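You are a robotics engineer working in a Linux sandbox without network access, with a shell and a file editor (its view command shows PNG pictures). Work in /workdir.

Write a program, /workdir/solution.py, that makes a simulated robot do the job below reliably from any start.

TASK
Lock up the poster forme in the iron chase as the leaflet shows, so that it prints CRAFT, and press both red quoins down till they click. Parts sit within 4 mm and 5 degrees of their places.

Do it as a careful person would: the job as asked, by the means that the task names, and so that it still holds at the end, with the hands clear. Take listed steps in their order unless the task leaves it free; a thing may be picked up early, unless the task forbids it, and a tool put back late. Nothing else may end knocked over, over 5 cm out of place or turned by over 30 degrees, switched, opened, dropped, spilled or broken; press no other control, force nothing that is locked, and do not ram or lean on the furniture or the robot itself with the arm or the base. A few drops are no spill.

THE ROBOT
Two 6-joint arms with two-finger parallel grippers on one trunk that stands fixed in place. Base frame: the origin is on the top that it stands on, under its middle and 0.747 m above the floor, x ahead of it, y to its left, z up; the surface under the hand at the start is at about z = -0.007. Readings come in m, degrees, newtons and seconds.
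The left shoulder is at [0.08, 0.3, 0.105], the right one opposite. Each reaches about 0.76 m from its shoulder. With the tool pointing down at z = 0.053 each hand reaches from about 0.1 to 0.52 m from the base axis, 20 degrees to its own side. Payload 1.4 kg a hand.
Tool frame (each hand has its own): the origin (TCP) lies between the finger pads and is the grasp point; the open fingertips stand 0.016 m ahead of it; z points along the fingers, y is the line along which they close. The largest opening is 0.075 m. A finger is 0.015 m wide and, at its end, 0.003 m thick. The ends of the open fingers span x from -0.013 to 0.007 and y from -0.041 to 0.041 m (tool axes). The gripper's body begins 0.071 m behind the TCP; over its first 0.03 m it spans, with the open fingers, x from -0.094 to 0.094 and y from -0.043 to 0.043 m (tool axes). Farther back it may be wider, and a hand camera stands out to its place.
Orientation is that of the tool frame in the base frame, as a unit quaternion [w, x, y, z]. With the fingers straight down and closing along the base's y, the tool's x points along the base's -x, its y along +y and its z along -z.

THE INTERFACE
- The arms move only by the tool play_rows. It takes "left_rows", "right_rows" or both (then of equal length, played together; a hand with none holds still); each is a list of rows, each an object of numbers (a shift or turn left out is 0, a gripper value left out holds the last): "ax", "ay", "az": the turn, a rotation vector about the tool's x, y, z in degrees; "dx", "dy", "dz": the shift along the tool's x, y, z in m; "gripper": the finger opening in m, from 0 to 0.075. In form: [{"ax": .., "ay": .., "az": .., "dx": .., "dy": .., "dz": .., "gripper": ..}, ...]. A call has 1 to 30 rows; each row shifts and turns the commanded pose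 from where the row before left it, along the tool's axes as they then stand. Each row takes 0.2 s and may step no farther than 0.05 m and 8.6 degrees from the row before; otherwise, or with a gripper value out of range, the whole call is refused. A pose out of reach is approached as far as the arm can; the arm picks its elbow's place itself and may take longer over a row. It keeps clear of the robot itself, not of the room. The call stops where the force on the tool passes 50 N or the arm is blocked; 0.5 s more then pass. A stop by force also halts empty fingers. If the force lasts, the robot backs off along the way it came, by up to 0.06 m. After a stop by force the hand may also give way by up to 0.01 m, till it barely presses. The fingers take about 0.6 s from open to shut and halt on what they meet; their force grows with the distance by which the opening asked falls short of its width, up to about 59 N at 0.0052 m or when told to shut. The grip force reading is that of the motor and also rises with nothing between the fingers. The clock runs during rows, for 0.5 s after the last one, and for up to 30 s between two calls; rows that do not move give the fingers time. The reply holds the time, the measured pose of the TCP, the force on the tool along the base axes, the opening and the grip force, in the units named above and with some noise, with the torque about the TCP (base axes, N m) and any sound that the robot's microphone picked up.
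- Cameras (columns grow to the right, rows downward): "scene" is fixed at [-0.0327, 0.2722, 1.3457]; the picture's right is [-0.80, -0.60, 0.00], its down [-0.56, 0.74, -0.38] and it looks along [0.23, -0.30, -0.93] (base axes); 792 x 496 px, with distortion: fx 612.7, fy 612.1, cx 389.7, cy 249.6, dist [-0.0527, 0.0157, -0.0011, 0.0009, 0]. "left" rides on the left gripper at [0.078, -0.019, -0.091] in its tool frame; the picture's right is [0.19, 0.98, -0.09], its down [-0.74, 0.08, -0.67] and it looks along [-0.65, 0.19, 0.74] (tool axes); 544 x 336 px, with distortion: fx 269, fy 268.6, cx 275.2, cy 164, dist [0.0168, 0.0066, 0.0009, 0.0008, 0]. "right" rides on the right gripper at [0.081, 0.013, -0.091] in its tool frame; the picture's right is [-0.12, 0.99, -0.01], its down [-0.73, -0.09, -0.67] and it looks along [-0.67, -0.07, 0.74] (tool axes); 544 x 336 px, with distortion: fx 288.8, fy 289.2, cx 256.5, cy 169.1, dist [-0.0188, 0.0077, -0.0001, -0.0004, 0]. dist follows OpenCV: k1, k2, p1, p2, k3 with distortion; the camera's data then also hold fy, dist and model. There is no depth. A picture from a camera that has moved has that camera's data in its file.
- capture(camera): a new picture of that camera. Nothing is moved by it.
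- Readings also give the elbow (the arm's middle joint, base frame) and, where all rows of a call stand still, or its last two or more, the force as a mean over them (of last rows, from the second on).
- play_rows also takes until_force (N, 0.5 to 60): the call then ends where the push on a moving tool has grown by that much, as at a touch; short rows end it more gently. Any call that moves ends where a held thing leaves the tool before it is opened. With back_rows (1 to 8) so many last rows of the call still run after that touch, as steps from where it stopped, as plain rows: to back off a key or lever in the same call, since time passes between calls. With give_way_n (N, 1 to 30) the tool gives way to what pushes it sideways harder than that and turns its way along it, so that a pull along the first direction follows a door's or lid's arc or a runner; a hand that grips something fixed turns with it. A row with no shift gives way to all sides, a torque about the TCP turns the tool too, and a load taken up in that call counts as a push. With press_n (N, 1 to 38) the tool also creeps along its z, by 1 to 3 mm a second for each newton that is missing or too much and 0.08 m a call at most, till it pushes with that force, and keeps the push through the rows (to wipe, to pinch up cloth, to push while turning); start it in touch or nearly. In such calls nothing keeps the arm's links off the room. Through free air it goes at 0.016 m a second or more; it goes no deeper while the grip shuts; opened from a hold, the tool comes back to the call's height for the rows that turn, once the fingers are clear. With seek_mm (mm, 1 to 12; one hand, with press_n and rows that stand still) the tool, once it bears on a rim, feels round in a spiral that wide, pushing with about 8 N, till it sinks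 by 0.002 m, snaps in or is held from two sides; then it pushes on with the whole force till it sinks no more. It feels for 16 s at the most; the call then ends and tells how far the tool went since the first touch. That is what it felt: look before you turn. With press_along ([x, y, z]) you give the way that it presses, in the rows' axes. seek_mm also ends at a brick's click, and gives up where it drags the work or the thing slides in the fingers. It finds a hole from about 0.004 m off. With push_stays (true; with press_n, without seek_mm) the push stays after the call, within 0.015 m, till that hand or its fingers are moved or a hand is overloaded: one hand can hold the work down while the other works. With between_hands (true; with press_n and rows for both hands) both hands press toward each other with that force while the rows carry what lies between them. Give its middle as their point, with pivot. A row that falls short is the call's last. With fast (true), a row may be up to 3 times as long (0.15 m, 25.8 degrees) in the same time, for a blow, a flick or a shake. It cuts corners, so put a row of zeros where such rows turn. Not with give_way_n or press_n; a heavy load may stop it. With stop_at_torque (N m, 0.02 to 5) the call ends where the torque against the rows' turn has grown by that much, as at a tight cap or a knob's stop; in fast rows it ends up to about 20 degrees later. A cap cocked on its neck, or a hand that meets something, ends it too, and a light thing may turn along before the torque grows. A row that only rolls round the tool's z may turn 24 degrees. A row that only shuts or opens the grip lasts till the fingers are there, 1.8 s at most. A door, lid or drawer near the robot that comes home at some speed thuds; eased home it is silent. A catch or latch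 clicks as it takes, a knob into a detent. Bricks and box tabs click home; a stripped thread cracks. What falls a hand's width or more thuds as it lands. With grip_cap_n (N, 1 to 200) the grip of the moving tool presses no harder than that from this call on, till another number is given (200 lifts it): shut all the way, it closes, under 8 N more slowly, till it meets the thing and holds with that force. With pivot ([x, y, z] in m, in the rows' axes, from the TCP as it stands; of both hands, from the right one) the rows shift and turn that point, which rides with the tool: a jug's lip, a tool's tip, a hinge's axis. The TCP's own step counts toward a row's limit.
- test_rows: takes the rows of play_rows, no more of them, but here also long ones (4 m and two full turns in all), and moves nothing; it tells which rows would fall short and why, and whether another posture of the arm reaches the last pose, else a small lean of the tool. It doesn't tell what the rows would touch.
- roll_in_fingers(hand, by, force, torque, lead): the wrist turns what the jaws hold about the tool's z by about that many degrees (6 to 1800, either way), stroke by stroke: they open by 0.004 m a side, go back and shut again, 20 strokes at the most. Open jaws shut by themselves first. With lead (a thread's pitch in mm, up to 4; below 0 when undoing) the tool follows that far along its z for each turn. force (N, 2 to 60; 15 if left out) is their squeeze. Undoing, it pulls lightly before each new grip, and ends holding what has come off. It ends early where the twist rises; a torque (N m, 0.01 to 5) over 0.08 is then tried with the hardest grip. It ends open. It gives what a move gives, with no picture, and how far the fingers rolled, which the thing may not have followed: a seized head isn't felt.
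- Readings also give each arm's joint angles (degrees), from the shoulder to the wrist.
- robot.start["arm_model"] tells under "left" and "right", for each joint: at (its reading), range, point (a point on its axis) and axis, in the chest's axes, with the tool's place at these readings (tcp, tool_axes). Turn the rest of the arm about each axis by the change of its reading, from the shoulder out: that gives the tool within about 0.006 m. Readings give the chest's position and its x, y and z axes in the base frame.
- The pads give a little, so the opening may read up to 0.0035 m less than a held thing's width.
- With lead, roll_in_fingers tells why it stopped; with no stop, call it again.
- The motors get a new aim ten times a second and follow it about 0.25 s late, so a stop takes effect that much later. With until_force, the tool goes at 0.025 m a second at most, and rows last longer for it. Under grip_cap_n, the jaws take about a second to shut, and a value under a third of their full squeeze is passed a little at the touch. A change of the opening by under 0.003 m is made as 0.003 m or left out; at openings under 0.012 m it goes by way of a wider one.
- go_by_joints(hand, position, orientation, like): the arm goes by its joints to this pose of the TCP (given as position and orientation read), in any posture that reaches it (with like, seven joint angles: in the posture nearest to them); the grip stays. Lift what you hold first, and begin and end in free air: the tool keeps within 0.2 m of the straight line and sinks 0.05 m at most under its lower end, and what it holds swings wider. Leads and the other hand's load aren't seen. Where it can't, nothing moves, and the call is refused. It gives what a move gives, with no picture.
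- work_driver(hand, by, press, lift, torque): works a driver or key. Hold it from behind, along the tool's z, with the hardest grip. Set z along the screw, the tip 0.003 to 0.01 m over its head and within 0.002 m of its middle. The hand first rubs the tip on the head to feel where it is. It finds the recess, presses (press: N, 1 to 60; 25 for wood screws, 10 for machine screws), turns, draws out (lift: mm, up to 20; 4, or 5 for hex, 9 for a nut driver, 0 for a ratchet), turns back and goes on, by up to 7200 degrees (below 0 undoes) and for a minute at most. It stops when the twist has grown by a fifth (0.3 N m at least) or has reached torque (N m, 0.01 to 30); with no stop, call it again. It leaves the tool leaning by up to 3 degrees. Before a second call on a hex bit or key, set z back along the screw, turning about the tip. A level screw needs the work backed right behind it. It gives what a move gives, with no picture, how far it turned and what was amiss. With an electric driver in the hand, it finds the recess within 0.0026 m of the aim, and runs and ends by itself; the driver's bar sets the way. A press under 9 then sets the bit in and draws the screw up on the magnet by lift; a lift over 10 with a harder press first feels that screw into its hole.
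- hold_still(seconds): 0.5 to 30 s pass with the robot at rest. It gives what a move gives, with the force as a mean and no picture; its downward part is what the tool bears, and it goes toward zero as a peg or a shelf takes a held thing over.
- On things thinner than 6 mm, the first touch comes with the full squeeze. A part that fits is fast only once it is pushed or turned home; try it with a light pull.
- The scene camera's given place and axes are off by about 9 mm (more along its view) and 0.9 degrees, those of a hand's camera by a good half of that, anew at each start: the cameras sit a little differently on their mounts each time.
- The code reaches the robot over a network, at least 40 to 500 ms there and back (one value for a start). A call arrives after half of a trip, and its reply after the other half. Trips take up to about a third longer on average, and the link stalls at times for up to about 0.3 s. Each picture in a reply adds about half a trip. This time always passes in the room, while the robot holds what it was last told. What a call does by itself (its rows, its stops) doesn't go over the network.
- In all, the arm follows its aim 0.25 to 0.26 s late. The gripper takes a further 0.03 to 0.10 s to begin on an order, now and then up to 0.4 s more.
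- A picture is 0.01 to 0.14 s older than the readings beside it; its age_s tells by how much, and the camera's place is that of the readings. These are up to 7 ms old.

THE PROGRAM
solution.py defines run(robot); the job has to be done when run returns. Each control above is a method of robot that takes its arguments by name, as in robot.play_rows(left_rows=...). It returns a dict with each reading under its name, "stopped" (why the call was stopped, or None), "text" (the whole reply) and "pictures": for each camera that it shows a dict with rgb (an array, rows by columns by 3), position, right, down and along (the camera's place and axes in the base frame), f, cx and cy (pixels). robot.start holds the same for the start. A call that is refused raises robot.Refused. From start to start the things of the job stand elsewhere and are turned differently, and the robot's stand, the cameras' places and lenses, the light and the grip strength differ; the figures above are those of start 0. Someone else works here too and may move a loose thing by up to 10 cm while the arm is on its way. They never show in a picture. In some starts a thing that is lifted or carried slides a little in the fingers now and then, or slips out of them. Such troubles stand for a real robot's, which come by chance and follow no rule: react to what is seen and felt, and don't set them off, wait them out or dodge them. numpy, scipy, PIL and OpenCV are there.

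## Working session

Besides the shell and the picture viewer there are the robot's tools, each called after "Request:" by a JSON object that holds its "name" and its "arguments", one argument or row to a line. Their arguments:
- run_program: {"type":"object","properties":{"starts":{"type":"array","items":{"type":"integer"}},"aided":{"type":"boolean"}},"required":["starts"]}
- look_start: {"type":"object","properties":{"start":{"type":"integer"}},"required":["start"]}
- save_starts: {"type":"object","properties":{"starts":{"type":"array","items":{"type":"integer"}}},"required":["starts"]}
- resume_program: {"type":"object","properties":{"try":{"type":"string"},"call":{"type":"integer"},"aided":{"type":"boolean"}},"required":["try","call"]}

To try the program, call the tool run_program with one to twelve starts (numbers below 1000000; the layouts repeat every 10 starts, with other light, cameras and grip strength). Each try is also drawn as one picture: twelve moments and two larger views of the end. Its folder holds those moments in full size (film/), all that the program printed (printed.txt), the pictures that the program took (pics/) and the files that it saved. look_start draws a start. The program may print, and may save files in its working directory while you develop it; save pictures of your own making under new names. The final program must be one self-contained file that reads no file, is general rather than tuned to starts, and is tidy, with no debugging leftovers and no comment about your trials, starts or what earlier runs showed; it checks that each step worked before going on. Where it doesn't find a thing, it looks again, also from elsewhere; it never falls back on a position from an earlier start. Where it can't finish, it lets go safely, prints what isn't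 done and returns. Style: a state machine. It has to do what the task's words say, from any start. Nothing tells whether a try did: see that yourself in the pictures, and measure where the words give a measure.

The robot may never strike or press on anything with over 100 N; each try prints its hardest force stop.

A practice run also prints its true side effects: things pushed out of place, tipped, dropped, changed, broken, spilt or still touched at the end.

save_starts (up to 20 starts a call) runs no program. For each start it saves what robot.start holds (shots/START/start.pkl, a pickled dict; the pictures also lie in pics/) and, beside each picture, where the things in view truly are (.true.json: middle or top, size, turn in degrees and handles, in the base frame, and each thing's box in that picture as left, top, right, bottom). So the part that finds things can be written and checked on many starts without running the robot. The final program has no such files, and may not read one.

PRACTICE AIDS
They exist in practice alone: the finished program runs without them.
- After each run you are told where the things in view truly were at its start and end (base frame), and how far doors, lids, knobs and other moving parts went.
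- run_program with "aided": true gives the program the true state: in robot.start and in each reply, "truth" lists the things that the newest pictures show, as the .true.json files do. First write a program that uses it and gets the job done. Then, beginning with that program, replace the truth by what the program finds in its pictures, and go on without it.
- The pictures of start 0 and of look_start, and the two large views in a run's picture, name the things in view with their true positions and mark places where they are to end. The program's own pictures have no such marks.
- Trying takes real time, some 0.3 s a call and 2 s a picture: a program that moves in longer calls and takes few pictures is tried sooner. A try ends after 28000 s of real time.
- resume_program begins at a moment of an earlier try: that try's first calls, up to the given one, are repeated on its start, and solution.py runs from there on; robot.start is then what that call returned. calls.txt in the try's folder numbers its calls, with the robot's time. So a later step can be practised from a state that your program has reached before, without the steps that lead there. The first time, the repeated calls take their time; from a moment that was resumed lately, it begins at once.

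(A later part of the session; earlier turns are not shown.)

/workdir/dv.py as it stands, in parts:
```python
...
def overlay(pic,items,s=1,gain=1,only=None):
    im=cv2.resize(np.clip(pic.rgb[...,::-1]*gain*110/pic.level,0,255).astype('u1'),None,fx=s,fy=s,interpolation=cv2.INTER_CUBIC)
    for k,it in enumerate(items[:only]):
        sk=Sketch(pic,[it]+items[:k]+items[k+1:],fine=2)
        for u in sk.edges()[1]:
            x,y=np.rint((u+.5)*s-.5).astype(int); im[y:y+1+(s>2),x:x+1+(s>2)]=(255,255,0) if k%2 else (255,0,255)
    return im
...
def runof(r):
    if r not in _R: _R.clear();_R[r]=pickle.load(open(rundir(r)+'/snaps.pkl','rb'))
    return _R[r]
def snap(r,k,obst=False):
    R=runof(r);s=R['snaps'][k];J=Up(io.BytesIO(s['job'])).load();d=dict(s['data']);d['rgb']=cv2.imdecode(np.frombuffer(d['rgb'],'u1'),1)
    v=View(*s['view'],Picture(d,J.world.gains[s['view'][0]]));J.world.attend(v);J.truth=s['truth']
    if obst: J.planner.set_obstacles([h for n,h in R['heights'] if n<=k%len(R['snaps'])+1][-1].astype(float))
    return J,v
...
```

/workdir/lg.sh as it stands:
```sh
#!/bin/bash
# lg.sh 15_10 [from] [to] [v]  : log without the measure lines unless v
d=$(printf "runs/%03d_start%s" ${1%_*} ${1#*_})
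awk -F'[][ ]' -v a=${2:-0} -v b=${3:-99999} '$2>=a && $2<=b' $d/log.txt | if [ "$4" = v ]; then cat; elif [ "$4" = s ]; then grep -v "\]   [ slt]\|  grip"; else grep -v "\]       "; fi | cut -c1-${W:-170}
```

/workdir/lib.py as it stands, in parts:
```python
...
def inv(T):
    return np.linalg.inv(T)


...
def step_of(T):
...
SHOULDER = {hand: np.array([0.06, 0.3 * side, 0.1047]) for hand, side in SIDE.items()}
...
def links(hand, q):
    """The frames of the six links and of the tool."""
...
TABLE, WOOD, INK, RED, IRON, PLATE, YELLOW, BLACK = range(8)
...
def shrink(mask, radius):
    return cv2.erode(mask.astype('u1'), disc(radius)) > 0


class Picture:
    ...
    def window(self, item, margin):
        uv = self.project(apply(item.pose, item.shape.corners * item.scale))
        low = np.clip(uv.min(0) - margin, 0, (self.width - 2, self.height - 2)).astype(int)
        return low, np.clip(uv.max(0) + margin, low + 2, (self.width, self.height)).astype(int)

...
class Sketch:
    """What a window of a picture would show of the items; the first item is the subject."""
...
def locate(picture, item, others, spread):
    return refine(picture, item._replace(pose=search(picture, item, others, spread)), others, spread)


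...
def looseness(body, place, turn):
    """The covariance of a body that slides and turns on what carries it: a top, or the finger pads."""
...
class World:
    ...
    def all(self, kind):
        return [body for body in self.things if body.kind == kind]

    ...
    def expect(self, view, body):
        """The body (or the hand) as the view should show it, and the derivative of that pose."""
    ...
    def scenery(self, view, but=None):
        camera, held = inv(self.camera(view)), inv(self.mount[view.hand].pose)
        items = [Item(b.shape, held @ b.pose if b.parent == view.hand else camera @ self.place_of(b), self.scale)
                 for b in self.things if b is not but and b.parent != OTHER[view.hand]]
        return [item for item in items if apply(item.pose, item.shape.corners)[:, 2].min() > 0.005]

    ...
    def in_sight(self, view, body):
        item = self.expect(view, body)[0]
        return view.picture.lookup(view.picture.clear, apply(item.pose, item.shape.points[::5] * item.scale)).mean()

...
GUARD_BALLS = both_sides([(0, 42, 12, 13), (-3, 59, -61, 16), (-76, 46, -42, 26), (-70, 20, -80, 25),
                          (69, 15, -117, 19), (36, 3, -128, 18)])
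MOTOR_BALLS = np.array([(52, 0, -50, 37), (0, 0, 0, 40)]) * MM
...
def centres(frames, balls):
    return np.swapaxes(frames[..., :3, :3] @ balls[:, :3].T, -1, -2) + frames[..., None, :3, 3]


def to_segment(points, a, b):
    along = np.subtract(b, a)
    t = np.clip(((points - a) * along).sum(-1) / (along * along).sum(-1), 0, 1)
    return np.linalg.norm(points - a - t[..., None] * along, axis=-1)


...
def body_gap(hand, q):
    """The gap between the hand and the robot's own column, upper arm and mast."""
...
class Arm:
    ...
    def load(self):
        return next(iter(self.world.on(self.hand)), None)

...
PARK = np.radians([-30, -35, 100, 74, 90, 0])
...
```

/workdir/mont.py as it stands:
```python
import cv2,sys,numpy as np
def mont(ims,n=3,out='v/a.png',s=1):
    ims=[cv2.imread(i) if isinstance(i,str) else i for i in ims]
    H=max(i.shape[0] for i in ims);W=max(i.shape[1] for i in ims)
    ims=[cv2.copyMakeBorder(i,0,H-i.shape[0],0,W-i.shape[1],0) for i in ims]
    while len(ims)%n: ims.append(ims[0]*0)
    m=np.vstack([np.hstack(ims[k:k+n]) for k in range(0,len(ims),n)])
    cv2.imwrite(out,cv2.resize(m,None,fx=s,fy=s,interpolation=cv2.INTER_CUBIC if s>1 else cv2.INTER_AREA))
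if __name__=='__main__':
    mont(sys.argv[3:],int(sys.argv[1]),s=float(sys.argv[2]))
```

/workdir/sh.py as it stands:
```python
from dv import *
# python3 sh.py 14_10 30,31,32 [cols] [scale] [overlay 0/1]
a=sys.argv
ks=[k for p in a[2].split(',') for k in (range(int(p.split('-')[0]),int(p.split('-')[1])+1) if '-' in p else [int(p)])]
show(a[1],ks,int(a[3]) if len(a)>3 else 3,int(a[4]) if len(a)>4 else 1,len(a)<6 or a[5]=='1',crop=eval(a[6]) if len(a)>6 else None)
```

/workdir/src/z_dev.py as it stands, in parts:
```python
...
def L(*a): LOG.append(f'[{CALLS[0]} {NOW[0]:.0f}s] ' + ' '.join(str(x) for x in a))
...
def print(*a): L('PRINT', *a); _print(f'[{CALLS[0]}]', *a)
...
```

```bash
cd /workdir && export OMP_NUM_THREADS=1 OPENBLAS_NUM_THREADS=1; ./lg.sh 15_10 73 100 v; ./lg.sh 15_10 100 300 s | cut -c1-130; W=250 ./lg.sh 15_13 73 100 v; python3 sh.py 15_10 30-35
```

```text
[74 130s] PICK head strip cpu 33
[74 130s]   grasp right w 16.2 cost 0.0 tilt 0 at (293.8 -357.5 -0.0) 
[76 164s]   travel right (292.2 -357.6 66.6) err (-1.1 -1.0 1.5)
[77 164s]   look #30 right (291.1 -358.7 68.1) <-10.0 6.0 113.4 65.0 88.8 -11.7>
[77 164s]       long strip  sup 0.98 n 189 mis 0.00 res 0.58 d (4.5 -1.0 -1.6) <-0.2 -0.5 0.1>
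[77 164s]       chase  sup 0.97 n 294 mis 0.00 res 0.36 d (-0.4 0.1 0.8) <-0.3 0.2 -0.1>
[77 164s]       arrow  sup 1.00 n 453 mis 0.09 res 0.26 d (0.2 0.1 0.0) <-0.0 -0.0 0.0>
[77 164s]       short strip  NONE sight 0.37
[77 164s]       R  sup 0.98 n 141 mis 0.05 res 0.41 d (-0.0 -0.3 -0.3) <-0.0 -0.1 -0.0>
[78 166s]   slide n=1 miss 2.2/3.0 (-0.4 -1.4 1.6) z (41.5) F [-0.8, 0.0, 0.3]
[79 166s]   look #31 right (293.2 -359.1 43.1) <-9.8 8.8 116.6 58.8 89.2 -11.7>
[79 166s]       long strip  NONE sight 0.91
[79 166s] PRINT PICK: the long strip is not where it was
[79 166s] RECOVER head strip cpu 33
[80 169s]   slide n=1 miss 3.3/inf (2.6 0.5 -1.9) z (88.1) F [-1.1, -0.3, -1.1]
[80 169s] SEARCH head strip cpu 33
[84 177s]   travel right (255.0 -400.2 150.7) err (0.7 -1.3 -0.5)
[85 177s]   look #32 right (255.8 -401.5 150.0) <-60.2 -30.5 136.1 67.2 54.9 110.0>
[85 177s]       chase  sup 0.94 n 317 mis 0.00 res 0.44 d (1.7 0.2 -3.7) <0.2 -0.9 -0.0>
[85 177s]   => scale 0.9563 [('chase', '(304.4 -102.6)'), ('short quoin', '(159.0 101.2)'), ('E', '(370.1 219.7)'), ('long quoin', '(158.7 -21.4)'), ('arrow', '(274.5 -26
[87 177s] PICK head strip cpu 35
[87 177s]   grasp right w 16.3 cost 0.1 tilt 0 at (143.5 -474.2 -0.0) 
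[89 184s]   travel right (142.6 -472.9 66.6) err (-1.0 0.2 0.5)
[90 184s]   look #33 right (141.6 -473.0 67.3) <-60.6 -6.2 125.4 64.2 89.6 -5.2>
[90 184s]       long strip  sup 1.00 n 189 mis 0.00 res 0.52 d (-0.5 -0.2 -0.7) <0.1 -0.0 0.5>
[90 184s]       short strip  sup 1.00 n 40 mis 0.05 res 0.25 d (2.0 0.5 0.2) <0.0 -0.2 0.2>
[91 187s]   slide n=1 miss 1.7/3.0 (-0.7 1.5 0.2) z (41.6) F [-0.8, -0.1, 0.5]
[92 187s]   look #34 right (142.0 -473.0 41.7) <-59.8 -4.2 130.2 57.7 89.7 -5.6>
[92 187s]       long strip  sup 0.87 n 222 mis 0.00 res 0.87 d (-0.8 1.0 -0.4) <0.0 0.0 -0.2>
[93 189s]   slide n=1 miss 1.4/1.5 (0.0 1.1 -0.8) z (21.5) F [-0.2, -0.8, 0.2]
[94 190s]   grip (0.0 15.5) 58.7
[95 193s]   slide n=1 miss 2.3/inf (0.5 -1.0 -2.0) z (65.2) F [1.1, -0.6, 0.0]
[95 193s] SET head strip cpu 35
[97 200s]   travel right (347.6 -88.6 69.7) err (2.8 -3.0 0.2)
[98 200s]   look #35 right (350.1 -91.2 69.6) <41.4 27.5 84.4 70.2 88.9 -51.2>
[98 200s]       long strip held sup 0.85 n 135 mis 0.01 res 0.91 d (-0.0 0.9 -0.6) <1.0 0.2 0.1>
[98 200s]       chase  sup 0.94 n 268 mis 0.00 res 0.66 d (0.1 -1.7 0.5) <-0.2 -0.2 -0.0>
[98 200s]       short quoin  sup 1.00 n 97 mis 0.01 res 0.32 d (0.0 0.6 -0.1) <0.0 0.1 0.0>
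[98 200s]       long quoin  sup 1.00 n 94 mis 0.02 res 0.35 d (0.1 0.8 0.3) <0.2 0.2 -0.1>
[98 200s]       F  sup 0.74 n 41 mis 0.06 res 0.71 d (-0.2 -0.0 0.3) <0.0 0.1 0.1>
[98 200s]       A  sup 0.69 n 75 mis 0.07 res 0.96 d (-0.1 0.0 -0.1) <-0.0 -0.0 -0.0>
[98 200s]       R  sup 0.89 n 272 mis 0.11 res 0.50 d (-1.1 -1.2 -0.2) <0.1 -0.0 0.1>
[116 228s]   => head strip (2.1 -8.6 -0.0)<-0.2> true (2.5 -9.0) 0 z4 t0
[116 228s] SNUG head strip cpu 37
[132 251s]   => head strip (1.4 0.1 -0.3)<-0.0> true (1.1 0.2) 0 z4 t0
[136 257s] PICK letter T cpu 37
[136 257s]   grasp left w 48.7 cost 0.5 tilt 0 at (454.6 71.1 -0.0) 
[141 264s] PRINT PICK: the T is not where it was
[141 264s] RECOVER letter T cpu 38
[142 266s] SEARCH letter T cpu 38
[147 276s]   => scale 0.959 [('chase', '(305.6 -102.8)'), ('short quoin', '(157.6 100.9)'), ('E', '(370.1 219.7)'), ('long quoin',
[149 276s] PICK letter T cpu 40
[149 276s]   grasp left w 48.7 cost 0.5 tilt 0 at (451.4 71.2 -0.0) 
[163 305s] SET letter T cpu 41
[181 335s]   => letter T (0.2 -8.3 -0.0)<0.2> true (-0.3 -8.8) 0 z4 t0
[181 335s] SNUG letter T cpu 42
[192 351s]   => letter T (0.3 -0.0 -0.0)<0.2> true (0.3 -0.8) 0 z4 t0
[195 356s]   ! test_rows None {'right hand would fall short': 'row 27, 28 (row 27: the arm would meet the other arm; short by 0.02
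[196 356s]   ! test_rows None {'right hand would fall short': 'row 27, 28, 29 (row 27: the arm would meet the other arm; short by 
[197 356s]   ! test_rows None {'right hand would fall short': 'row 28, 29, 30 (row 28: the arm would meet the other arm; short by 
[198 356s]   ! test_rows None {'right hand would fall short': 'row 28, 29, 30 (row 28: the arm would meet the other arm; short by 
[199 356s]   ! test_rows None {'right hand would fall short': 'row 28, 29, 30 (row 28: the arm would meet the other arm; short by 
[200 356s]   ! test_rows None {'right hand would fall short': 'row 28, 29, 30 (row 28: the arm would meet the other arm; short by 
[201 356s]   ! test_rows None {'right hand would fall short': 'row 28, 29, 30 (row 28: the arm would meet the other arm; short by 
[203 356s] PICK letter F cpu 43
[203 356s]   grasp right w 26.5 cost 0.7 tilt 16 at (60.5 139.8 0.2) 
[209 368s] PRINT PICK: the F is not where it was
[209 368s] RECOVER letter F cpu 43
[210 371s] SEARCH letter F cpu 43
[215 379s]   => scale 0.9595 [('chase', '(303.6 -99.3)'), ('short quoin', '(156.1 105.2)'), ('E', '(370.1 219.7)'), ('long quoin',
[216 379s]   ! test_rows None {'right hand would fall short': 'row 28, 29, 30 (row 28: the arm would meet the other arm; short by 
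[217 379s]   ! test_rows None {'right hand would fall short': 'row 28, 29, 30 (row 28: the arm would meet the other arm; short by 
[218 379s]   ! test_rows None {'right hand would fall short': 'row 28, 29, 30 (row 28: the arm would meet the other arm; short by 
[219 379s]   ! test_rows None {'right hand would fall short': 'row 28, 29, 30 (row 28: the arm would meet the other arm; short by 
[220 379s]   ! test_rows None {'right hand would fall short': 'row 28, 29, 30 (row 28: the arm would meet the other arm; short by 
[221 379s]   ! test_rows None {'right hand would fall short': 'row 28, 29, 30 (row 28: the arm would meet the other arm; short by 
[222 379s]   ! test_rows None {'right hand would fall short': 'row 28, 29, 30 (row 28: the arm would meet the other arm; short by 
[224 379s] PICK letter F cpu 45
[224 379s]   grasp right w 26.5 cost 0.7 tilt 16 at (59.5 138.3 -0.0) 
[235 400s] SET letter F cpu 45
[253 429s]   => letter F (6.3 1.2 0.0)<-0.1> true (8.9 -1.3) 1 z4 t0
[253 429s] SNUG letter F cpu 46
[265 447s]   => letter F (0.2 -0.8 0.0)<-0.2> true (-0.2 -1.7) 0 z4 t0
[269 452s] PICK letter A cpu 47
[269 452s]   grasp left w 48.7 cost 0.2 tilt 8 at (256.6 98.1 -0.1) 
[272 456s] PRINT PICK: the A is not where it was
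[272 456s] RECOVER letter A cpu 47
[272 456s] SEARCH letter A cpu 47
[276 463s]   => scale 0.9583 [('chase', '(303.0 -99.2)'), ('short quoin', '(155.6 103.4)'), ('E', '(370.1 219.7)'), ('long quoin',
[278 463s] PICK letter A cpu 48
[278 463s]   grasp left w 48.7 cost 0.2 tilt 8 at (254.5 99.7 -0.0) 
[281 471s] PRINT PICK: the A is not where it was
[281 471s] RECOVER letter A cpu 48
[281 471s] SEARCH letter A cpu 48
[285 478s]   => scale 0.9583 [('chase', '(303.1 -99.2)'), ('short quoin', '(155.7 103.3)'), ('E', '(370.1 219.7)'), ('long quoin',
[287 478s] PICK letter A cpu 49
[287 478s]   grasp left w 48.7 cost 0.2 tilt 8 at (254.6 99.5 -0.0) 
[290 485s] PRINT PICK: the A is not where it was
[290 485s] LEAVE letter A cpu 49
[292 490s] END head strip (1.4 0.1 -0.3)<0.1> true (1.1 0.2) 0 z4 t0; letter T (0.4 -0.0 0.1)<-0.1> true (-0.8 -0.7) 0 z4 t0; lett
[74 142s] PICK head strip cpu 38
[74 142s]   grasp left w 16.1 cost 0.6 tilt 8 at (196.6 -179.3 -0.1) 
[77 182s]   travel left (196.1 -179.2 66.9) err (1.7 -2.4 4.0)
[78 182s]   look #30 left (197.7 -181.5 70.9) <81.4 44.9 56.3 72.3 96.2 -111.3>
[78 182s]       long strip  sup 1.00 n 237 mis 0.09 res 0.67 d (3.2 -0.7 -3.7) <-0.3 -0.3 -0.2>
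[79 185s]   slide n=1 miss 1.4/3.0 (0.9 1.0 0.5) z (41.8) F [-0.8, 0.2, 0.3]
[80 185s]   look #31 left (195.2 -177.4 42.2) <81.8 44.9 63.5 66.2 96.3 -111.2>
[80 185s]       long strip  sup 0.99 n 271 mis 0.07 res 0.79 d (1.9 0.9 -1.1) <0.1 -0.2 0.1>
[86 200s]   slide n=6 miss 10.2/1.5 (0.2 -0.0 10.2) z (21.8) F [-0.7, 0.1, 0.1]
[87 202s]   grip (0.0 15.1) 52.6
[88 205s]   slide n=1 miss 62.9/inf (-0.2 -4.2 62.7) z (76.2) F [-0.7, 2.6, -0.7]
[88 205s] SET head strip cpu 38
[88 205s] PRINT SET: the left arm has no clear way
[88 205s] RECOVER head strip cpu 39
[88 205s] LEAVE head strip cpu 39
[88 205s] PRINT LEAVE: the left arm has no clear way
[88 205s] END 
```

View /workdir/v/a.png

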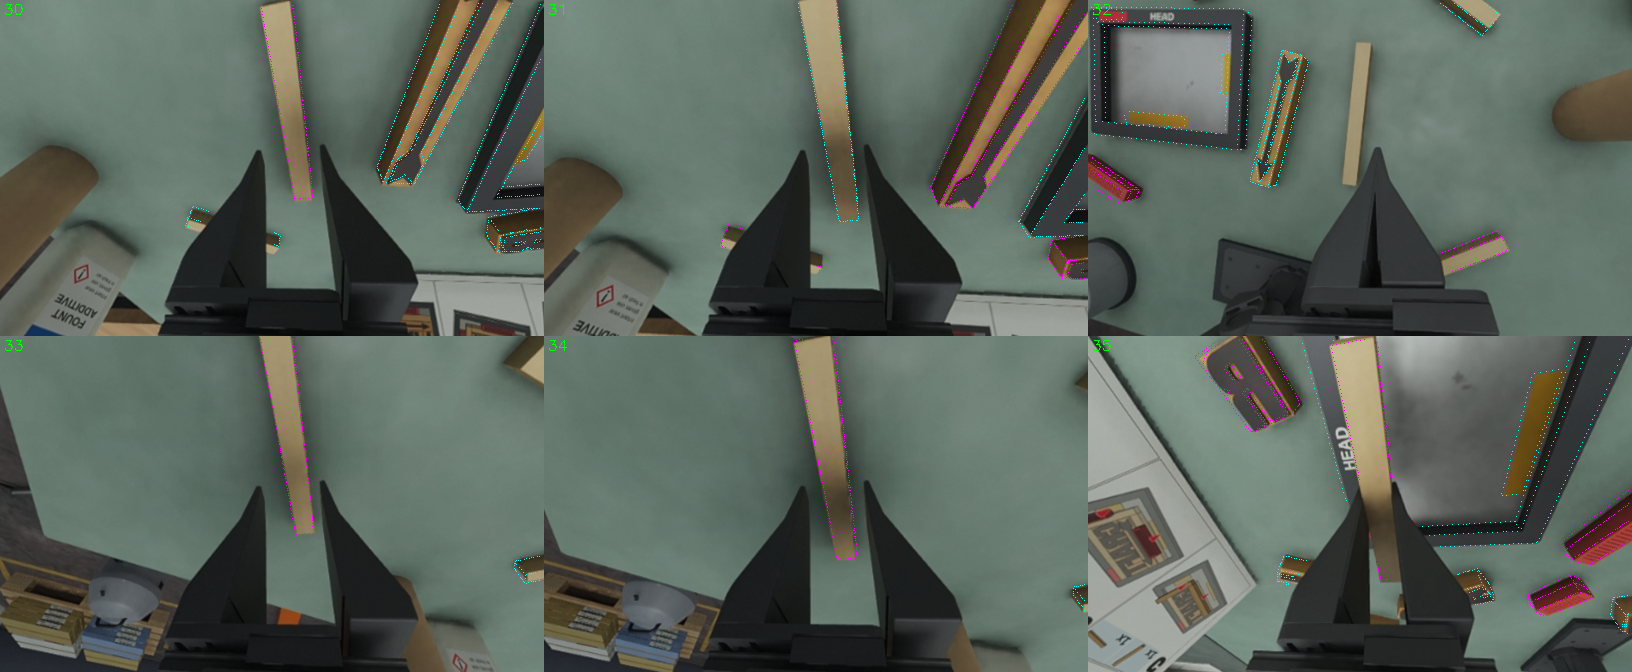

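```bash
cd /workdir && export OMP_NUM_THREADS=1 OPENBLAS_NUM_THREADS=1; python3 - <<'E'
from dv import *
R=runof('15_13')
for c,n,k,r in R['rec']:
    if c>=73 and n!='capture':
        rows=k.get('left_rows',[])
        print(c,n,len(rows),'dz',round(sum(x.get('dz',0) for x in rows),4),r.get('left_position'),r.get('left_joint angles'),r['text'][:150] if n=='test_rows' else '')
print(R['rec'][84][3]['text'])
for k in (31,):
    J,v=snap('15_10',k);W=J.world;b=J.part
    item,Jc=W.expect(v,b);sp=2*Jc@W.P@Jc.T+looseness(b,.002,.02)
    m=locate(v.picture,item,W.scenery(v,b),sp);print(m[4:])
E
grep -n "NONE" runs/015_start10/log.txt | grep "sight 0.[6-9]\|sight 1" -B0 | head -30; grep -B3 "not where" runs/015_start10/log.txt | grep look
```

```text
73 test_rows 30 dz 0.3327 None None every row is in reach
74 test_rows 24 dz 0.2892 None None every row is in reach
75 test_rows 30 dz 0.2842 None None every row is in reach
76 play_rows 30 dz 0.2085 [0.3537, -0.0342, 0.1554] [56.3, 26.7, 0.0, 67.0, 72.3, 95.2, -85.8] 
77 play_rows 11 dz 0.0773 [0.1934, -0.1864, 0.0717] [81.4, 44.8, 0.0, 56.4, 72.2, 96.3, -111.4] 
79 play_rows 7 dz 0.0321 [0.1895, -0.1824, 0.0391] [81.7, 44.9, 0.0, 63.6, 66.1, 96.3, -111.3] 
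81 play_rows 7 dz 0.0205 [0.1869, -0.184, 0.028] [82.1, 45.2, 0.0, 65.6, 63.4, 96.3, -111.0] 
82 play_rows 9 dz 0.0099 [0.1869, -0.184, 0.028] [82.1, 45.2, 0.0, 65.6, 63.4, 96.3, -111.0] 
83 play_rows 9 dz 0.0099 [0.1869, -0.184, 0.028] [82.1, 45.2, 0.0, 65.6, 63.4, 96.3, -111.0] 
84 play_rows 9 dz 0.0099 [0.1869, -0.184, 0.028] [82.1, 45.2, 0.0, 65.6, 63.4, 96.3, -111.0] 
85 play_rows 9 dz 0.0098 [0.1869, -0.1839, 0.028] [82.1, 45.2, 0.0, 65.6, 63.4, 96.3, -111.0] 
86 play_rows 9 dz 0.0098 [0.1869, -0.1839, 0.028] [82.1, 45.2, 0.0, 65.6, 63.4, 96.3, -111.0] 
87 play_rows 3 dz 0 [0.187, -0.1846, 0.0272] [82.1, 45.2, 0.0, 65.8, 63.1, 96.3, -111.0] 
88 play_rows 13 dz -0.1126 [0.1897, -0.1874, 0.1354] [81.8, 46.4, 0.0, 39.3, 86.2, 96.3, -112.3] 
time: 197.9
left_position: [0.1869, -0.1839, 0.028]
left_orientation: [0.035, 0.991, -0.111, 0.065]
left_wrist_force: [0.1, -0.1, -0.6]
left_ft_torque: [-0.01, -0.01, -0.01]
left_opening: 0.0339
left_grasp_force: 0.1
left_joint angles: [82.1, 45.2, 0.0, 65.6, 63.4, 96.3, -111.0]
left_elbow: [0.0891, 0.0949, 0.291]
right_position: [0.2254, -0.3972, 0.2673]
right_orientation: [0.335, 0.242, 0.906, -0.095]
right_wrist_force: [0.3, -0.7, 0.2]
right_ft_torque: [-0.02, 0.02, -0.02]
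right_opening: 0.0
right_grasp_force: 41.1
right_joint angles: [-29.8, -34.7, 0.0, 100.3, 73.6, 90.6, -0.2]
right_elbow: [-0.0529, -0.2349, 0.3221]
left joints allow a turn about the tool's z of: [0.0, -50.0]
chest position: [-0.0001, -0.0001, 0.1053]
chest axes: [[1.0, 0.0, 0.0], [0.0, 1.0, 0.0], [0.0, 0.0, 1.0]]
(np.float64(0.26825503227361736), 202, np.float64(0.00039512536449204307), np.float32(0.8649243))
53:[79 166s]       long strip  NONE sight 0.91
--
143:[141 264s]       T  NONE sight 1.00
156:[153 289s]       C  NONE sight 1.00
167:[166 313s]       T held NONE sight 0.60
172:[171 321s]       T held NONE sight 0.60
178:[176 328s]       T held NONE sight 0.60
187:[181 335s]       T in NONE sight 1.00
196:[185 338s]       T in NONE sight 0.93
206:[192 351s]       T in NONE sight 0.98
224:[209 368s]       F  NONE sight 1.00
260:[238 406s]       T in NONE sight 1.00
268:[240 408s]       T in NONE sight 0.99
--
277:[244 415s]       T in NONE sight 0.88
286:[253 429s]       T in NONE sight 1.00
287:[253 429s]       F in NONE sight 1.00
295:[257 432s]       T in NONE sight 1.00
314:[272 456s]       A  NONE sight 1.00
325:[281 471s]       A  NONE sight 1.00
336:[290 485s]       A  NONE sight 1.00
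[79 166s]   look #31 right (293.2 -359.1 43.1) <-9.8 8.8 116.6 58.8 89.2 -11.7>
[141 264s]   look #42 left (452.5 70.4 45.7) <24.0 34.1 78.2 60.7 86.9 92.8>
[209 368s]   look #53 right (63.1 134.3 42.4) <88.0 34.8 77.8 55.3 81.1 -24.7>
[272 456s]   look #63 left (254.5 100.4 69.9) <48.0 -1.6 117.6 48.7 86.3 -8.6>
[281 471s]   look #65 left (252.3 104.0 67.1) <47.5 -1.9 118.6 48.4 85.7 -8.7>
[290 485s]   look #67 left (252.5 104.8 68.1) <47.5 -2.2 118.7 48.5 85.8 -8.9>
```

```bash
cd /workdir && export OMP_NUM_THREADS=1 OPENBLAS_NUM_THREADS=1; cat > t9.py <<'E'
from dv import *
ims=[]
for r,k,kind in eval(sys.argv[1]):
    J,v=snap(r,k);W=J.world;b=max(W.all(kind),key=lambda b:W.in_sight(v,b))
    item,Jc=W.expect(v,b);sp=2*Jc@W.P@Jc.T+looseness(b,.002,.02)
    m=locate(v.picture,item,W.scenery(v,b),sp);print(k,kind,np.array(m[4:],float),step_of(inv(item.pose)@m.pose)*np.repeat([57,1000],3))
    it=item._replace(pose=m.pose);lo,hi=v.picture.window(it,10);s=3 if (hi-lo).max()<170 else 2
    for its in ([],[it]+W.scenery(v,b)):
        ims.append(overlay(v.picture,its,s,only=1)[lo[1]*s:hi[1]*s,lo[0]*s:hi[0]*s])
mont(ims,4)
E
python3 t9.py "[('15_10',31,'long strip'),('15_10',42,'T'),('15_10',53,'F'),('15_10',63,'A'),('15_10',47,'T'),('15_10',50,'T')]"
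```

```text
31 long strip [  0.268 202.      0.      0.865] [-0.196  0.161  0.021  2.048  0.238 -0.843]
42 T [  0.981 259.      0.237   0.285] [-0.104 -0.053  0.009  0.025  0.459  0.29 ]
53 F [  0.748 197.      0.222   0.511] [ 0.082  0.182 -0.061  0.84   0.453 -0.098]
63 A [  0.96  316.      0.259   0.375] [ 0.298 -0.125  0.157 -0.541 -1.85   0.022]
47 T [  0.772 191.      0.482   0.692] [ 0.13  -0.04  -0.064 -0.685  0.478  0.199]
50 T [  0.939 214.      0.382   0.288] [ 0.202 -0.18   0.325 -1.133  0.257  1.406]
```

View /workdir/v/a.png

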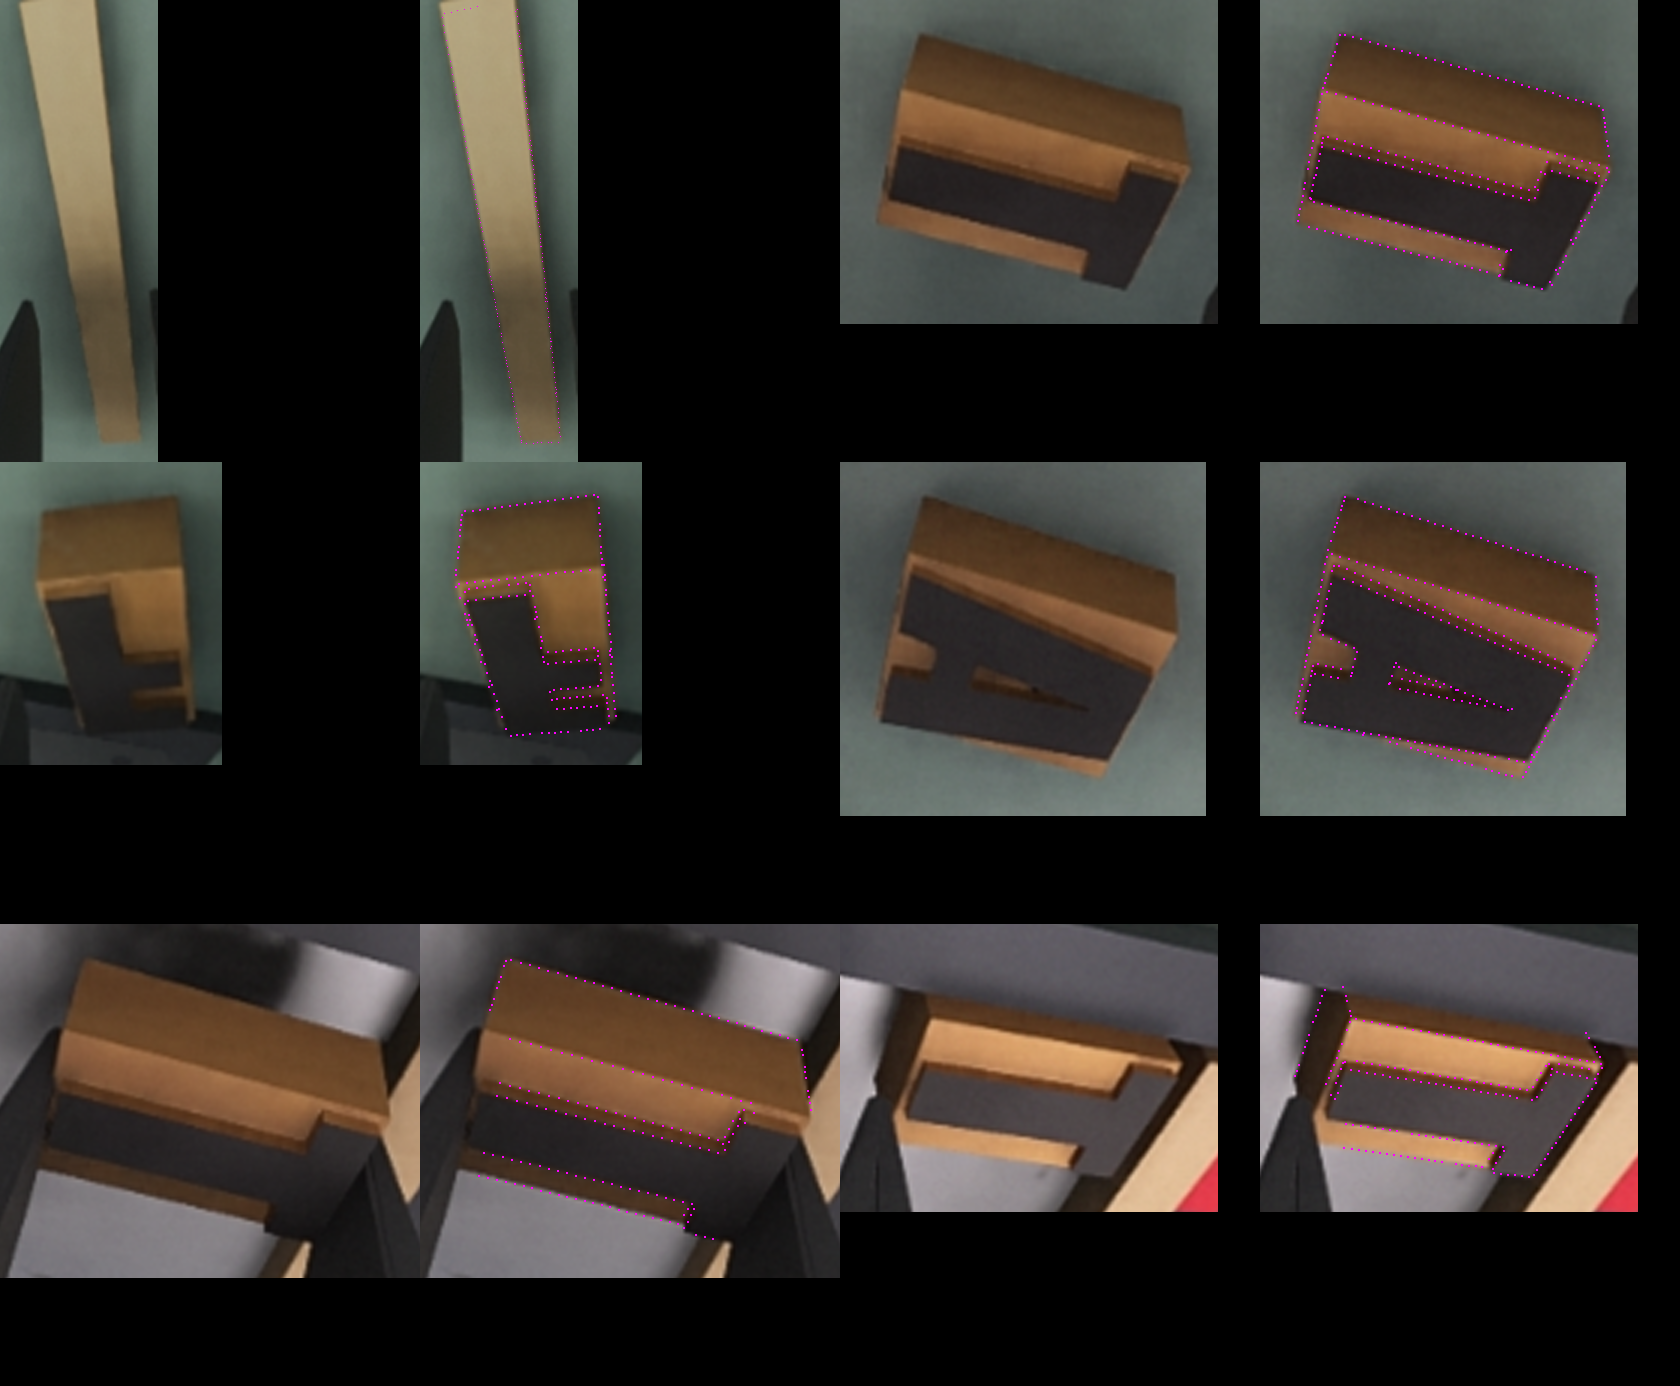

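```bash
cd /workdir && export OMP_NUM_THREADS=1 OPENBLAS_NUM_THREADS=1; python3 - <<'E'
from dv import *
ims=[]
for r,k in [('15_10',42),('15_10',47),('15_10',50),('15_10',53),('15_13',31),('15_10',64)]:
    J,v=snap(r,k);p=v.picture;g=J.world.gains[v.hand];print(g)
    ims+= [np.clip(p.rgb*g*110/p.level,0,255).astype('u1')[...,::-1], (np.dstack([0*p.cues[...,0],p.cues[...,0],p.cues[...,1]])*255).astype('u1')]
mont(ims,4,s=.75)
H=pickle.load(open('v/hues.pkl','rb'));print(type(H),len(H),H[0] if isinstance(H,list) else list(H)[:5])
E
```

```text
[0.997 1.025 0.979]
[0.997 1.025 0.979]
[0.997 1.025 0.979]
[1.013 0.974 1.013]
[0.993 1.04  0.97 ]
[0.997 1.025 0.979]
<class 'dict'> 20 ['start2/ll', 'start2/lr', 'start20/l', 'start20/r', 'start21/l']
```

View /workdir/v/a.png

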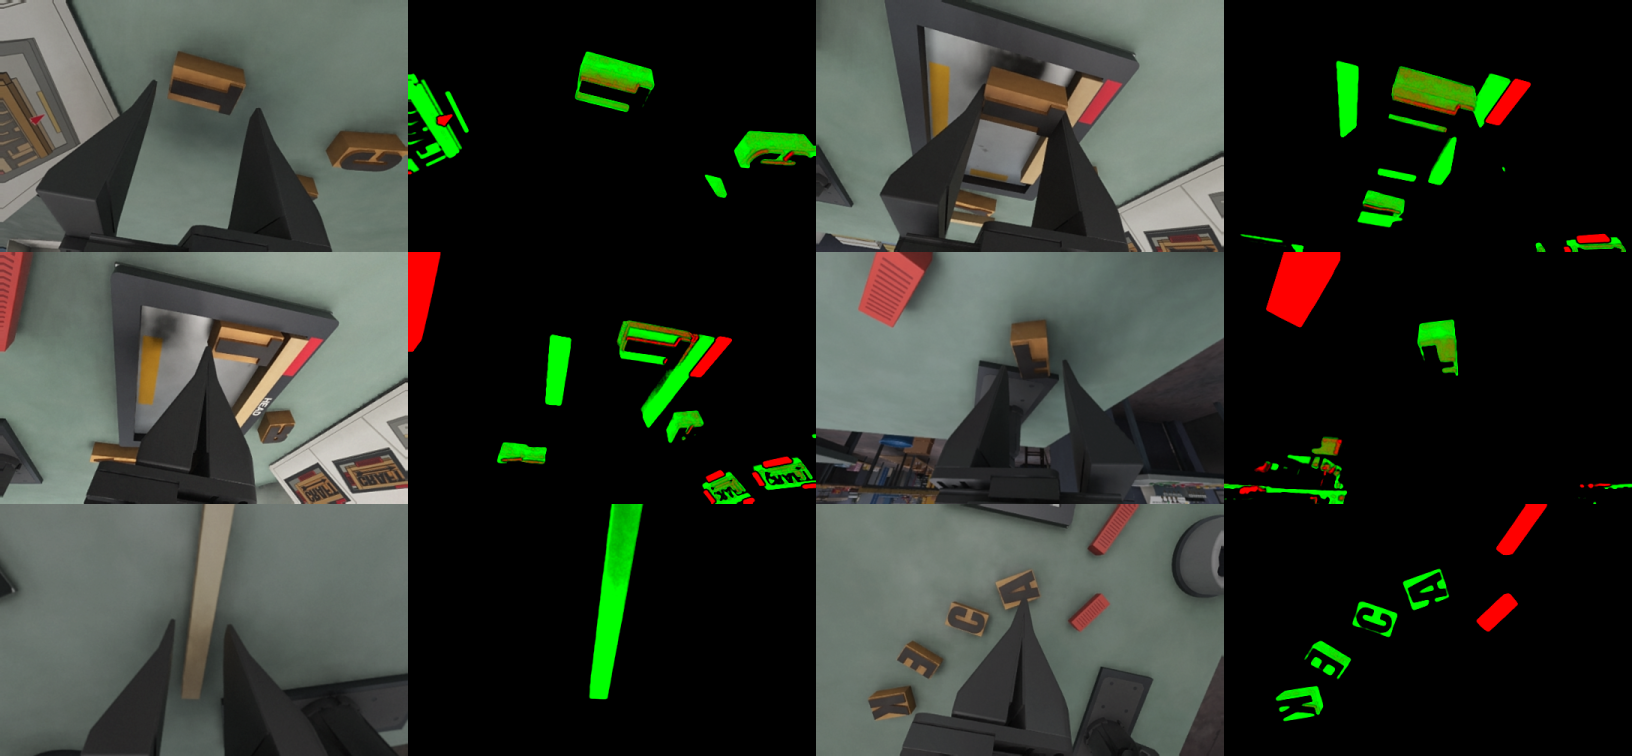

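```bash
cd /workdir && export OMP_NUM_THREADS=1 OPENBLAS_NUM_THREADS=1; python3 - <<'E'
from dv import *
H=pickle.load(open('v/hues.pkl','rb'));x=H['start20/l'];print(type(x),{k:np.shape(np.vstack(v)) for k,v in x.items() if len(v)} if isinstance(x,dict) else len(x))
for r in ['15_10','15_13']:
    for k in range(8,len(runof(r)['snaps'])):
        J,v=snap(r,k) if k>=30 else (None,None)
        if not J: continue
        p=v.picture;sk=Sketch(p,J.world.scenery(v),(np.zeros(2,int),np.array([p.width,p.height])),1);M=sk.materials[sk.labels]
        for m in (WOOD,RED): H.setdefault(r+v.hand,{}).setdefault(m,[]).append(p.hues[shrink(M==m,2)&p.clear])
ims=[]
for n,x in H.items():
    im=np.zeros((240,260,3),'u1')
    for k,v in x.items():
        if not len(v): continue
        a=np.vstack(v);red=(k==RED) or 'quoin' in str(k) or 'red' in str(k).lower()
        h=np.histogram2d(a[:,1],a[:,0],[240,260],[[-.4,1.2],[-.2,1.533]])[0]
        c=2 if red else 1
        im[...,c]=np.maximum(im[...,c],np.clip(np.log1p(h)*90,0,255)[::-1])
    P=lambda x,y:(int((x+.2)*150),int(240-(y+.4)*150))
    cv2.line(im,P(.255,0),P(.255+.3,1.2),(255,100,0));cv2.line(im,P(.22,0),P(.22+.6,1.2),(255,255,255));cv2.putText(im,n,(120,12),0,.4,(255,255,255))
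    ims.append(im)
mont(ims,6)
E
```

```text
<class 'dict'> {'table': (27, 3), 'wood': (17, 3), 'ink': (17, 3), 'red': (6, 3), 'strip': (4, 3)}
```

View /workdir/v/a.png

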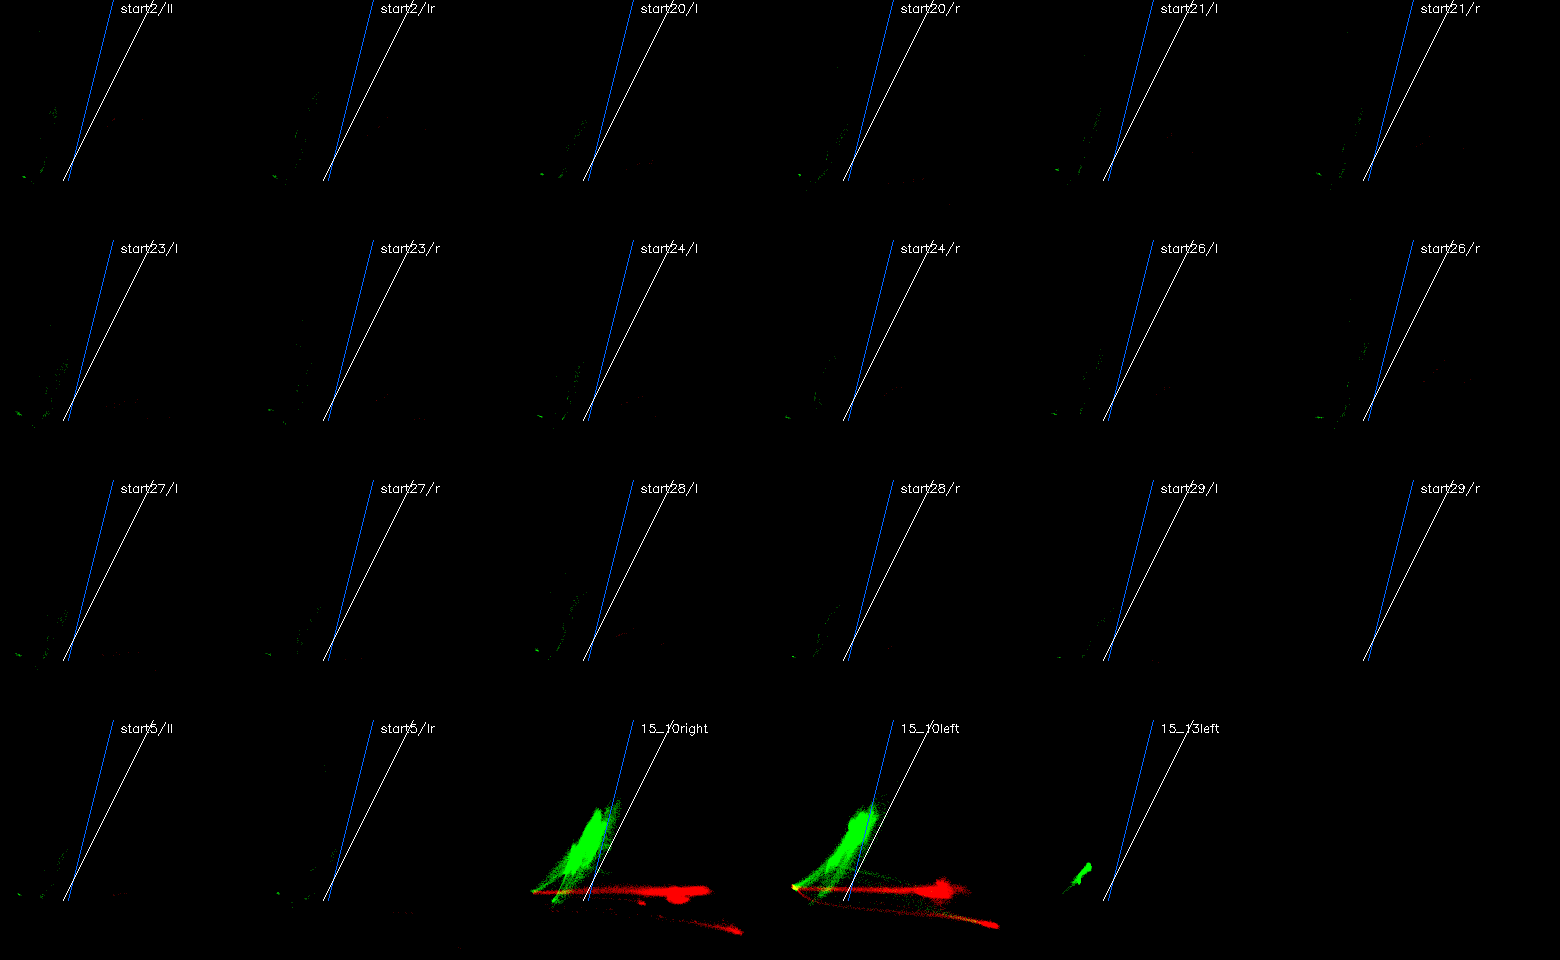

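```bash
cd /workdir && export OMP_NUM_THREADS=1 OPENBLAS_NUM_THREADS=1; python3 - <<'E'
from dv import *
H=pickle.load(open('v/hues.pkl','rb'))
for n,x in H.items():
    o=n
    for k in ('wood','red'):
        if len(x.get(k,[])):
            a=np.vstack(x[k]);i=np.argsort(a[:,0]);o+=f' {k} {a[i[0],:2].round(2)} {a[i[len(i)//2],:2].round(2)} {a[i[-1],:2].round(2)}'
    print(o)
E
```

```text
start2/ll wood [0.13 0.44] [0.17 0.38] [0.18 0.46] red [0.51 0.36] [0.56 0.41] [0.75 0.4 ]
start2/lr wood [0.12 0.48] [0.16 0.56] [0.19 0.58] red [0.52 0.29] [0.6  0.36] [0.9  0.33]
start20/l wood [0.16 0.24] [0.2  0.31] [0.24 0.38] red [0.51 0.07] [0.66 0.11] [0.68 0.13]
start20/r wood [0.18 0.25] [0.21 0.28] [0.25 0.37] red [ 0.52 -0.02] [ 0.69 -0.01] [ 0.93 -0.16]
start21/l wood [0.14 0.28] [0.18 0.41] [0.2  0.47] red [0.65 0.28] [0.68 0.31] [0.81 0.18]
start21/r wood [0.17 0.3 ] [0.2  0.38] [0.22 0.46] red [0.58 0.22] [0.61 0.24] [0.89 0.21]
start23/l wood [0.17 0.3 ] [0.22 0.35] [0.25 0.35] red [0.51 0.09] [0.63 0.12] [0.93 0.02]
start23/r wood [0.11 0.31] [0.12 0.33] [0.14 0.38] red [0.58 0.13] [0.65 0.17] [0.89 0.01]
start24/l wood [0.16 0.22] [0.18 0.31] [0.22 0.38] red [0.48 0.1 ] [0.59 0.15] [0.7  0.02]
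start24/r wood [0.09 0.32] [0.13 0.4 ] [0.17 0.41] red [0.5  0.17] [0.55 0.2 ] [0.61 0.21]
start26/l wood [0.18 0.34] [0.2  0.34] [0.21 0.43] red [0.57 0.17] [0.63 0.2 ] [0.66 0.22]
start26/r wood [0.19 0.4 ] [0.23 0.51] [0.25 0.51] red [0.62 0.25] [0.72 0.34] [0.94 0.27]
start27/l wood [0.19 0.25] [0.22 0.25] [0.25 0.32] red [0.48 0.03] [0.6  0.04] [ 0.83 -0.07]
start27/r wood [0.14 0.26] [0.18 0.32] [0.2  0.35] red [0.37 0.  ] [0.48 0.01] [0.48 0.01]
start28/l wood [0.13 0.3 ] [0.16 0.4 ] [0.24 0.45] red [0.44 0.16] [0.49 0.18] [0.76 0.11]
start28/r wood [0.1  0.24] [0.13 0.3 ] [0.2  0.36] red [0.52 0.07] [0.52 0.08] [0.55 0.09]
start29/l wood [0.19 0.23] [0.23 0.26] [0.29 0.35] red [ 0.55 -0.01] [ 0.59 -0.02] [ 0.59 -0.02]
start29/r
start5/ll wood [0.18 0.19] [0.21 0.3 ] [0.25 0.34] red [0.56 0.03] [0.59 0.04] [0.64 0.05]
start5/lr wood [0.27 0.25] [0.29 0.3 ] [0.31 0.33] red [ 0.69 -0.08] [ 0.81 -0.09] [ 1.14 -0.32]
```

```bash
cd /workdir && export OMP_NUM_THREADS=1 OPENBLAS_NUM_THREADS=1; python3 - <<'E'
from dv import *
q=np.radians([82.1,45.2,65.6,63.4,96.3,-111]);L=links('left',q)
P=np.concatenate([centres(L[6],GUARD_BALLS),centres(L[3],MOTOR_BALLS)]);r=np.r_[GUARD_BALLS[:,3],MOTOR_BALLS[:,3]]
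print(np.c_[P,to_segment(P,SHOULDER['right']*(1,1,0),SHOULDER['right'])-r]*1000, body_gap('left',q))
print(L[:,:3,3]);print(links('right',PARK)[:,:3,3])
R=runof('15_10')
for c,n,k,r in R['rec']:
    if n=='test_rows' and 'short' in r['text']: print(c,r['text'][:200])
E
```

```text
[[ 178.875 -226.116   18.272  126.964]
 [ 197.742 -144.394   13.633  194.813]
 [ 163.213 -235.847   90.984  105.526]
 [ 189.718 -121.047   84.468  205.023]
 [  97.891 -209.082   61.393   72.497]
 [ 118.556 -119.577   56.313  163.687]
 [ 104.876 -181.872   98.364  101.365]
 [ 113.861 -142.957   96.155  141.023]
 [ 235.84  -203.819  153.877  187.371]
 [ 242.579 -174.632  152.22   207.518]
 [ 205.287 -184.109  159.533  175.767]
 [ 206.634 -178.272  159.202  180.217]
 [ 130.709 -209.57   215.323  122.42 ]
 [ 122.904 -153.322  259.812  182.556]] 0.10013321169150821
[[ 0.06   0.3    0.105]
 [ 0.063  0.28   0.105]
 [ 0.088  0.095  0.291]
 [ 0.123 -0.153  0.26 ]
 [ 0.124 -0.161  0.186]
 [ 0.124 -0.161  0.186]
 [ 0.187 -0.184  0.028]]
[[ 0.06  -0.3    0.105]
 [ 0.077 -0.31   0.105]
 [-0.054 -0.234  0.321]
 [ 0.117 -0.333  0.479]
 [ 0.159 -0.357  0.423]
 [ 0.159 -0.357  0.423]
 [ 0.224 -0.395  0.269]]
195 right hand would fall short: row 27, 28 (row 27: the arm would meet the other arm; short by 0.027 m and 0.0 degrees; no clear posture reaches the last pose from here; it does with the tool turned by [
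196 right hand would fall short: row 27, 28, 29 (row 27: the arm would meet the other arm; short by 0.026 m and 0.0 degrees; no clear posture reaches the last pose from here; it does with the tool turned 
197 right hand would fall short: row 28, 29, 30 (row 28: the arm would meet the other arm; short by 0.024 m and 0.0 degrees; no clear posture reaches the last pose from here; it does with the tool turned 
198 right hand would fall short: row 28, 29, 30 (row 28: the arm would meet the other arm; short by 0.026 m and 0.0 degrees; no clear posture reaches the last pose from here; it does with the tool turned 
199 right hand would fall short: row 28, 29, 30 (row 28: the arm would meet the other arm; short by 0.026 m and 0.0 degrees; no clear posture reaches the last pose from here; it does with the tool turned 
200 right hand would fall short: row 28, 29, 30 (row 28: the arm would meet the other arm; short by 0.024 m and 0.0 degrees; no clear posture reaches the last pose from here; it does with the tool turned 
201 right hand would fall short: row 28, 29, 30 (row 28: the arm would meet the other arm; short by 0.022 m and 0.0 degrees; no clear posture reaches the last pose from here; it does with the tool turned 
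216 right hand would fall short: row 28, 29, 30 (row 28: the arm would meet the other arm; short by 0.022 m and 0.0 degrees; no clear posture reaches the last pose from here; it does with the tool turned 
217 right hand would fall short: row 28, 29, 30 (row 28: the arm would meet the other arm; short by 0.022 m and 0.0 degrees; no clear posture reaches the last pose from here; it does with the tool turned 
218 right hand would fall short: row 28, 29, 30 (row 28: the arm would meet the other arm; short by 0.021 m and 0.0 degrees; no clear posture reaches the last pose from here; it does with the tool turned 
219 right hand would fall short: row 28, 29, 30 (row 28: the arm would meet the other arm; short by 0.017 m and 1.0 degrees; no clear posture reaches the last pose from here; it does with the tool turned 
220 right hand would fall short: row 28, 29, 30 (row 28: the arm would meet the other arm; short by 0.023 m and 0.0 degrees; no clear posture reaches the last pose from here; it does with the tool turned 
221 right hand would fall short: row 28, 29, 30 (row 28: the arm would meet the other arm; short by 0.024 m and 0.0 degrees; no clear posture reaches the last pose from here; it does with the tool turned 
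222 right hand would fall short: row 28, 29, 30 (row 28: the arm would meet the other arm; short by 0.022 m and 0.0 degrees; no clear posture reaches the last pose from here; it does with the tool turned 
```

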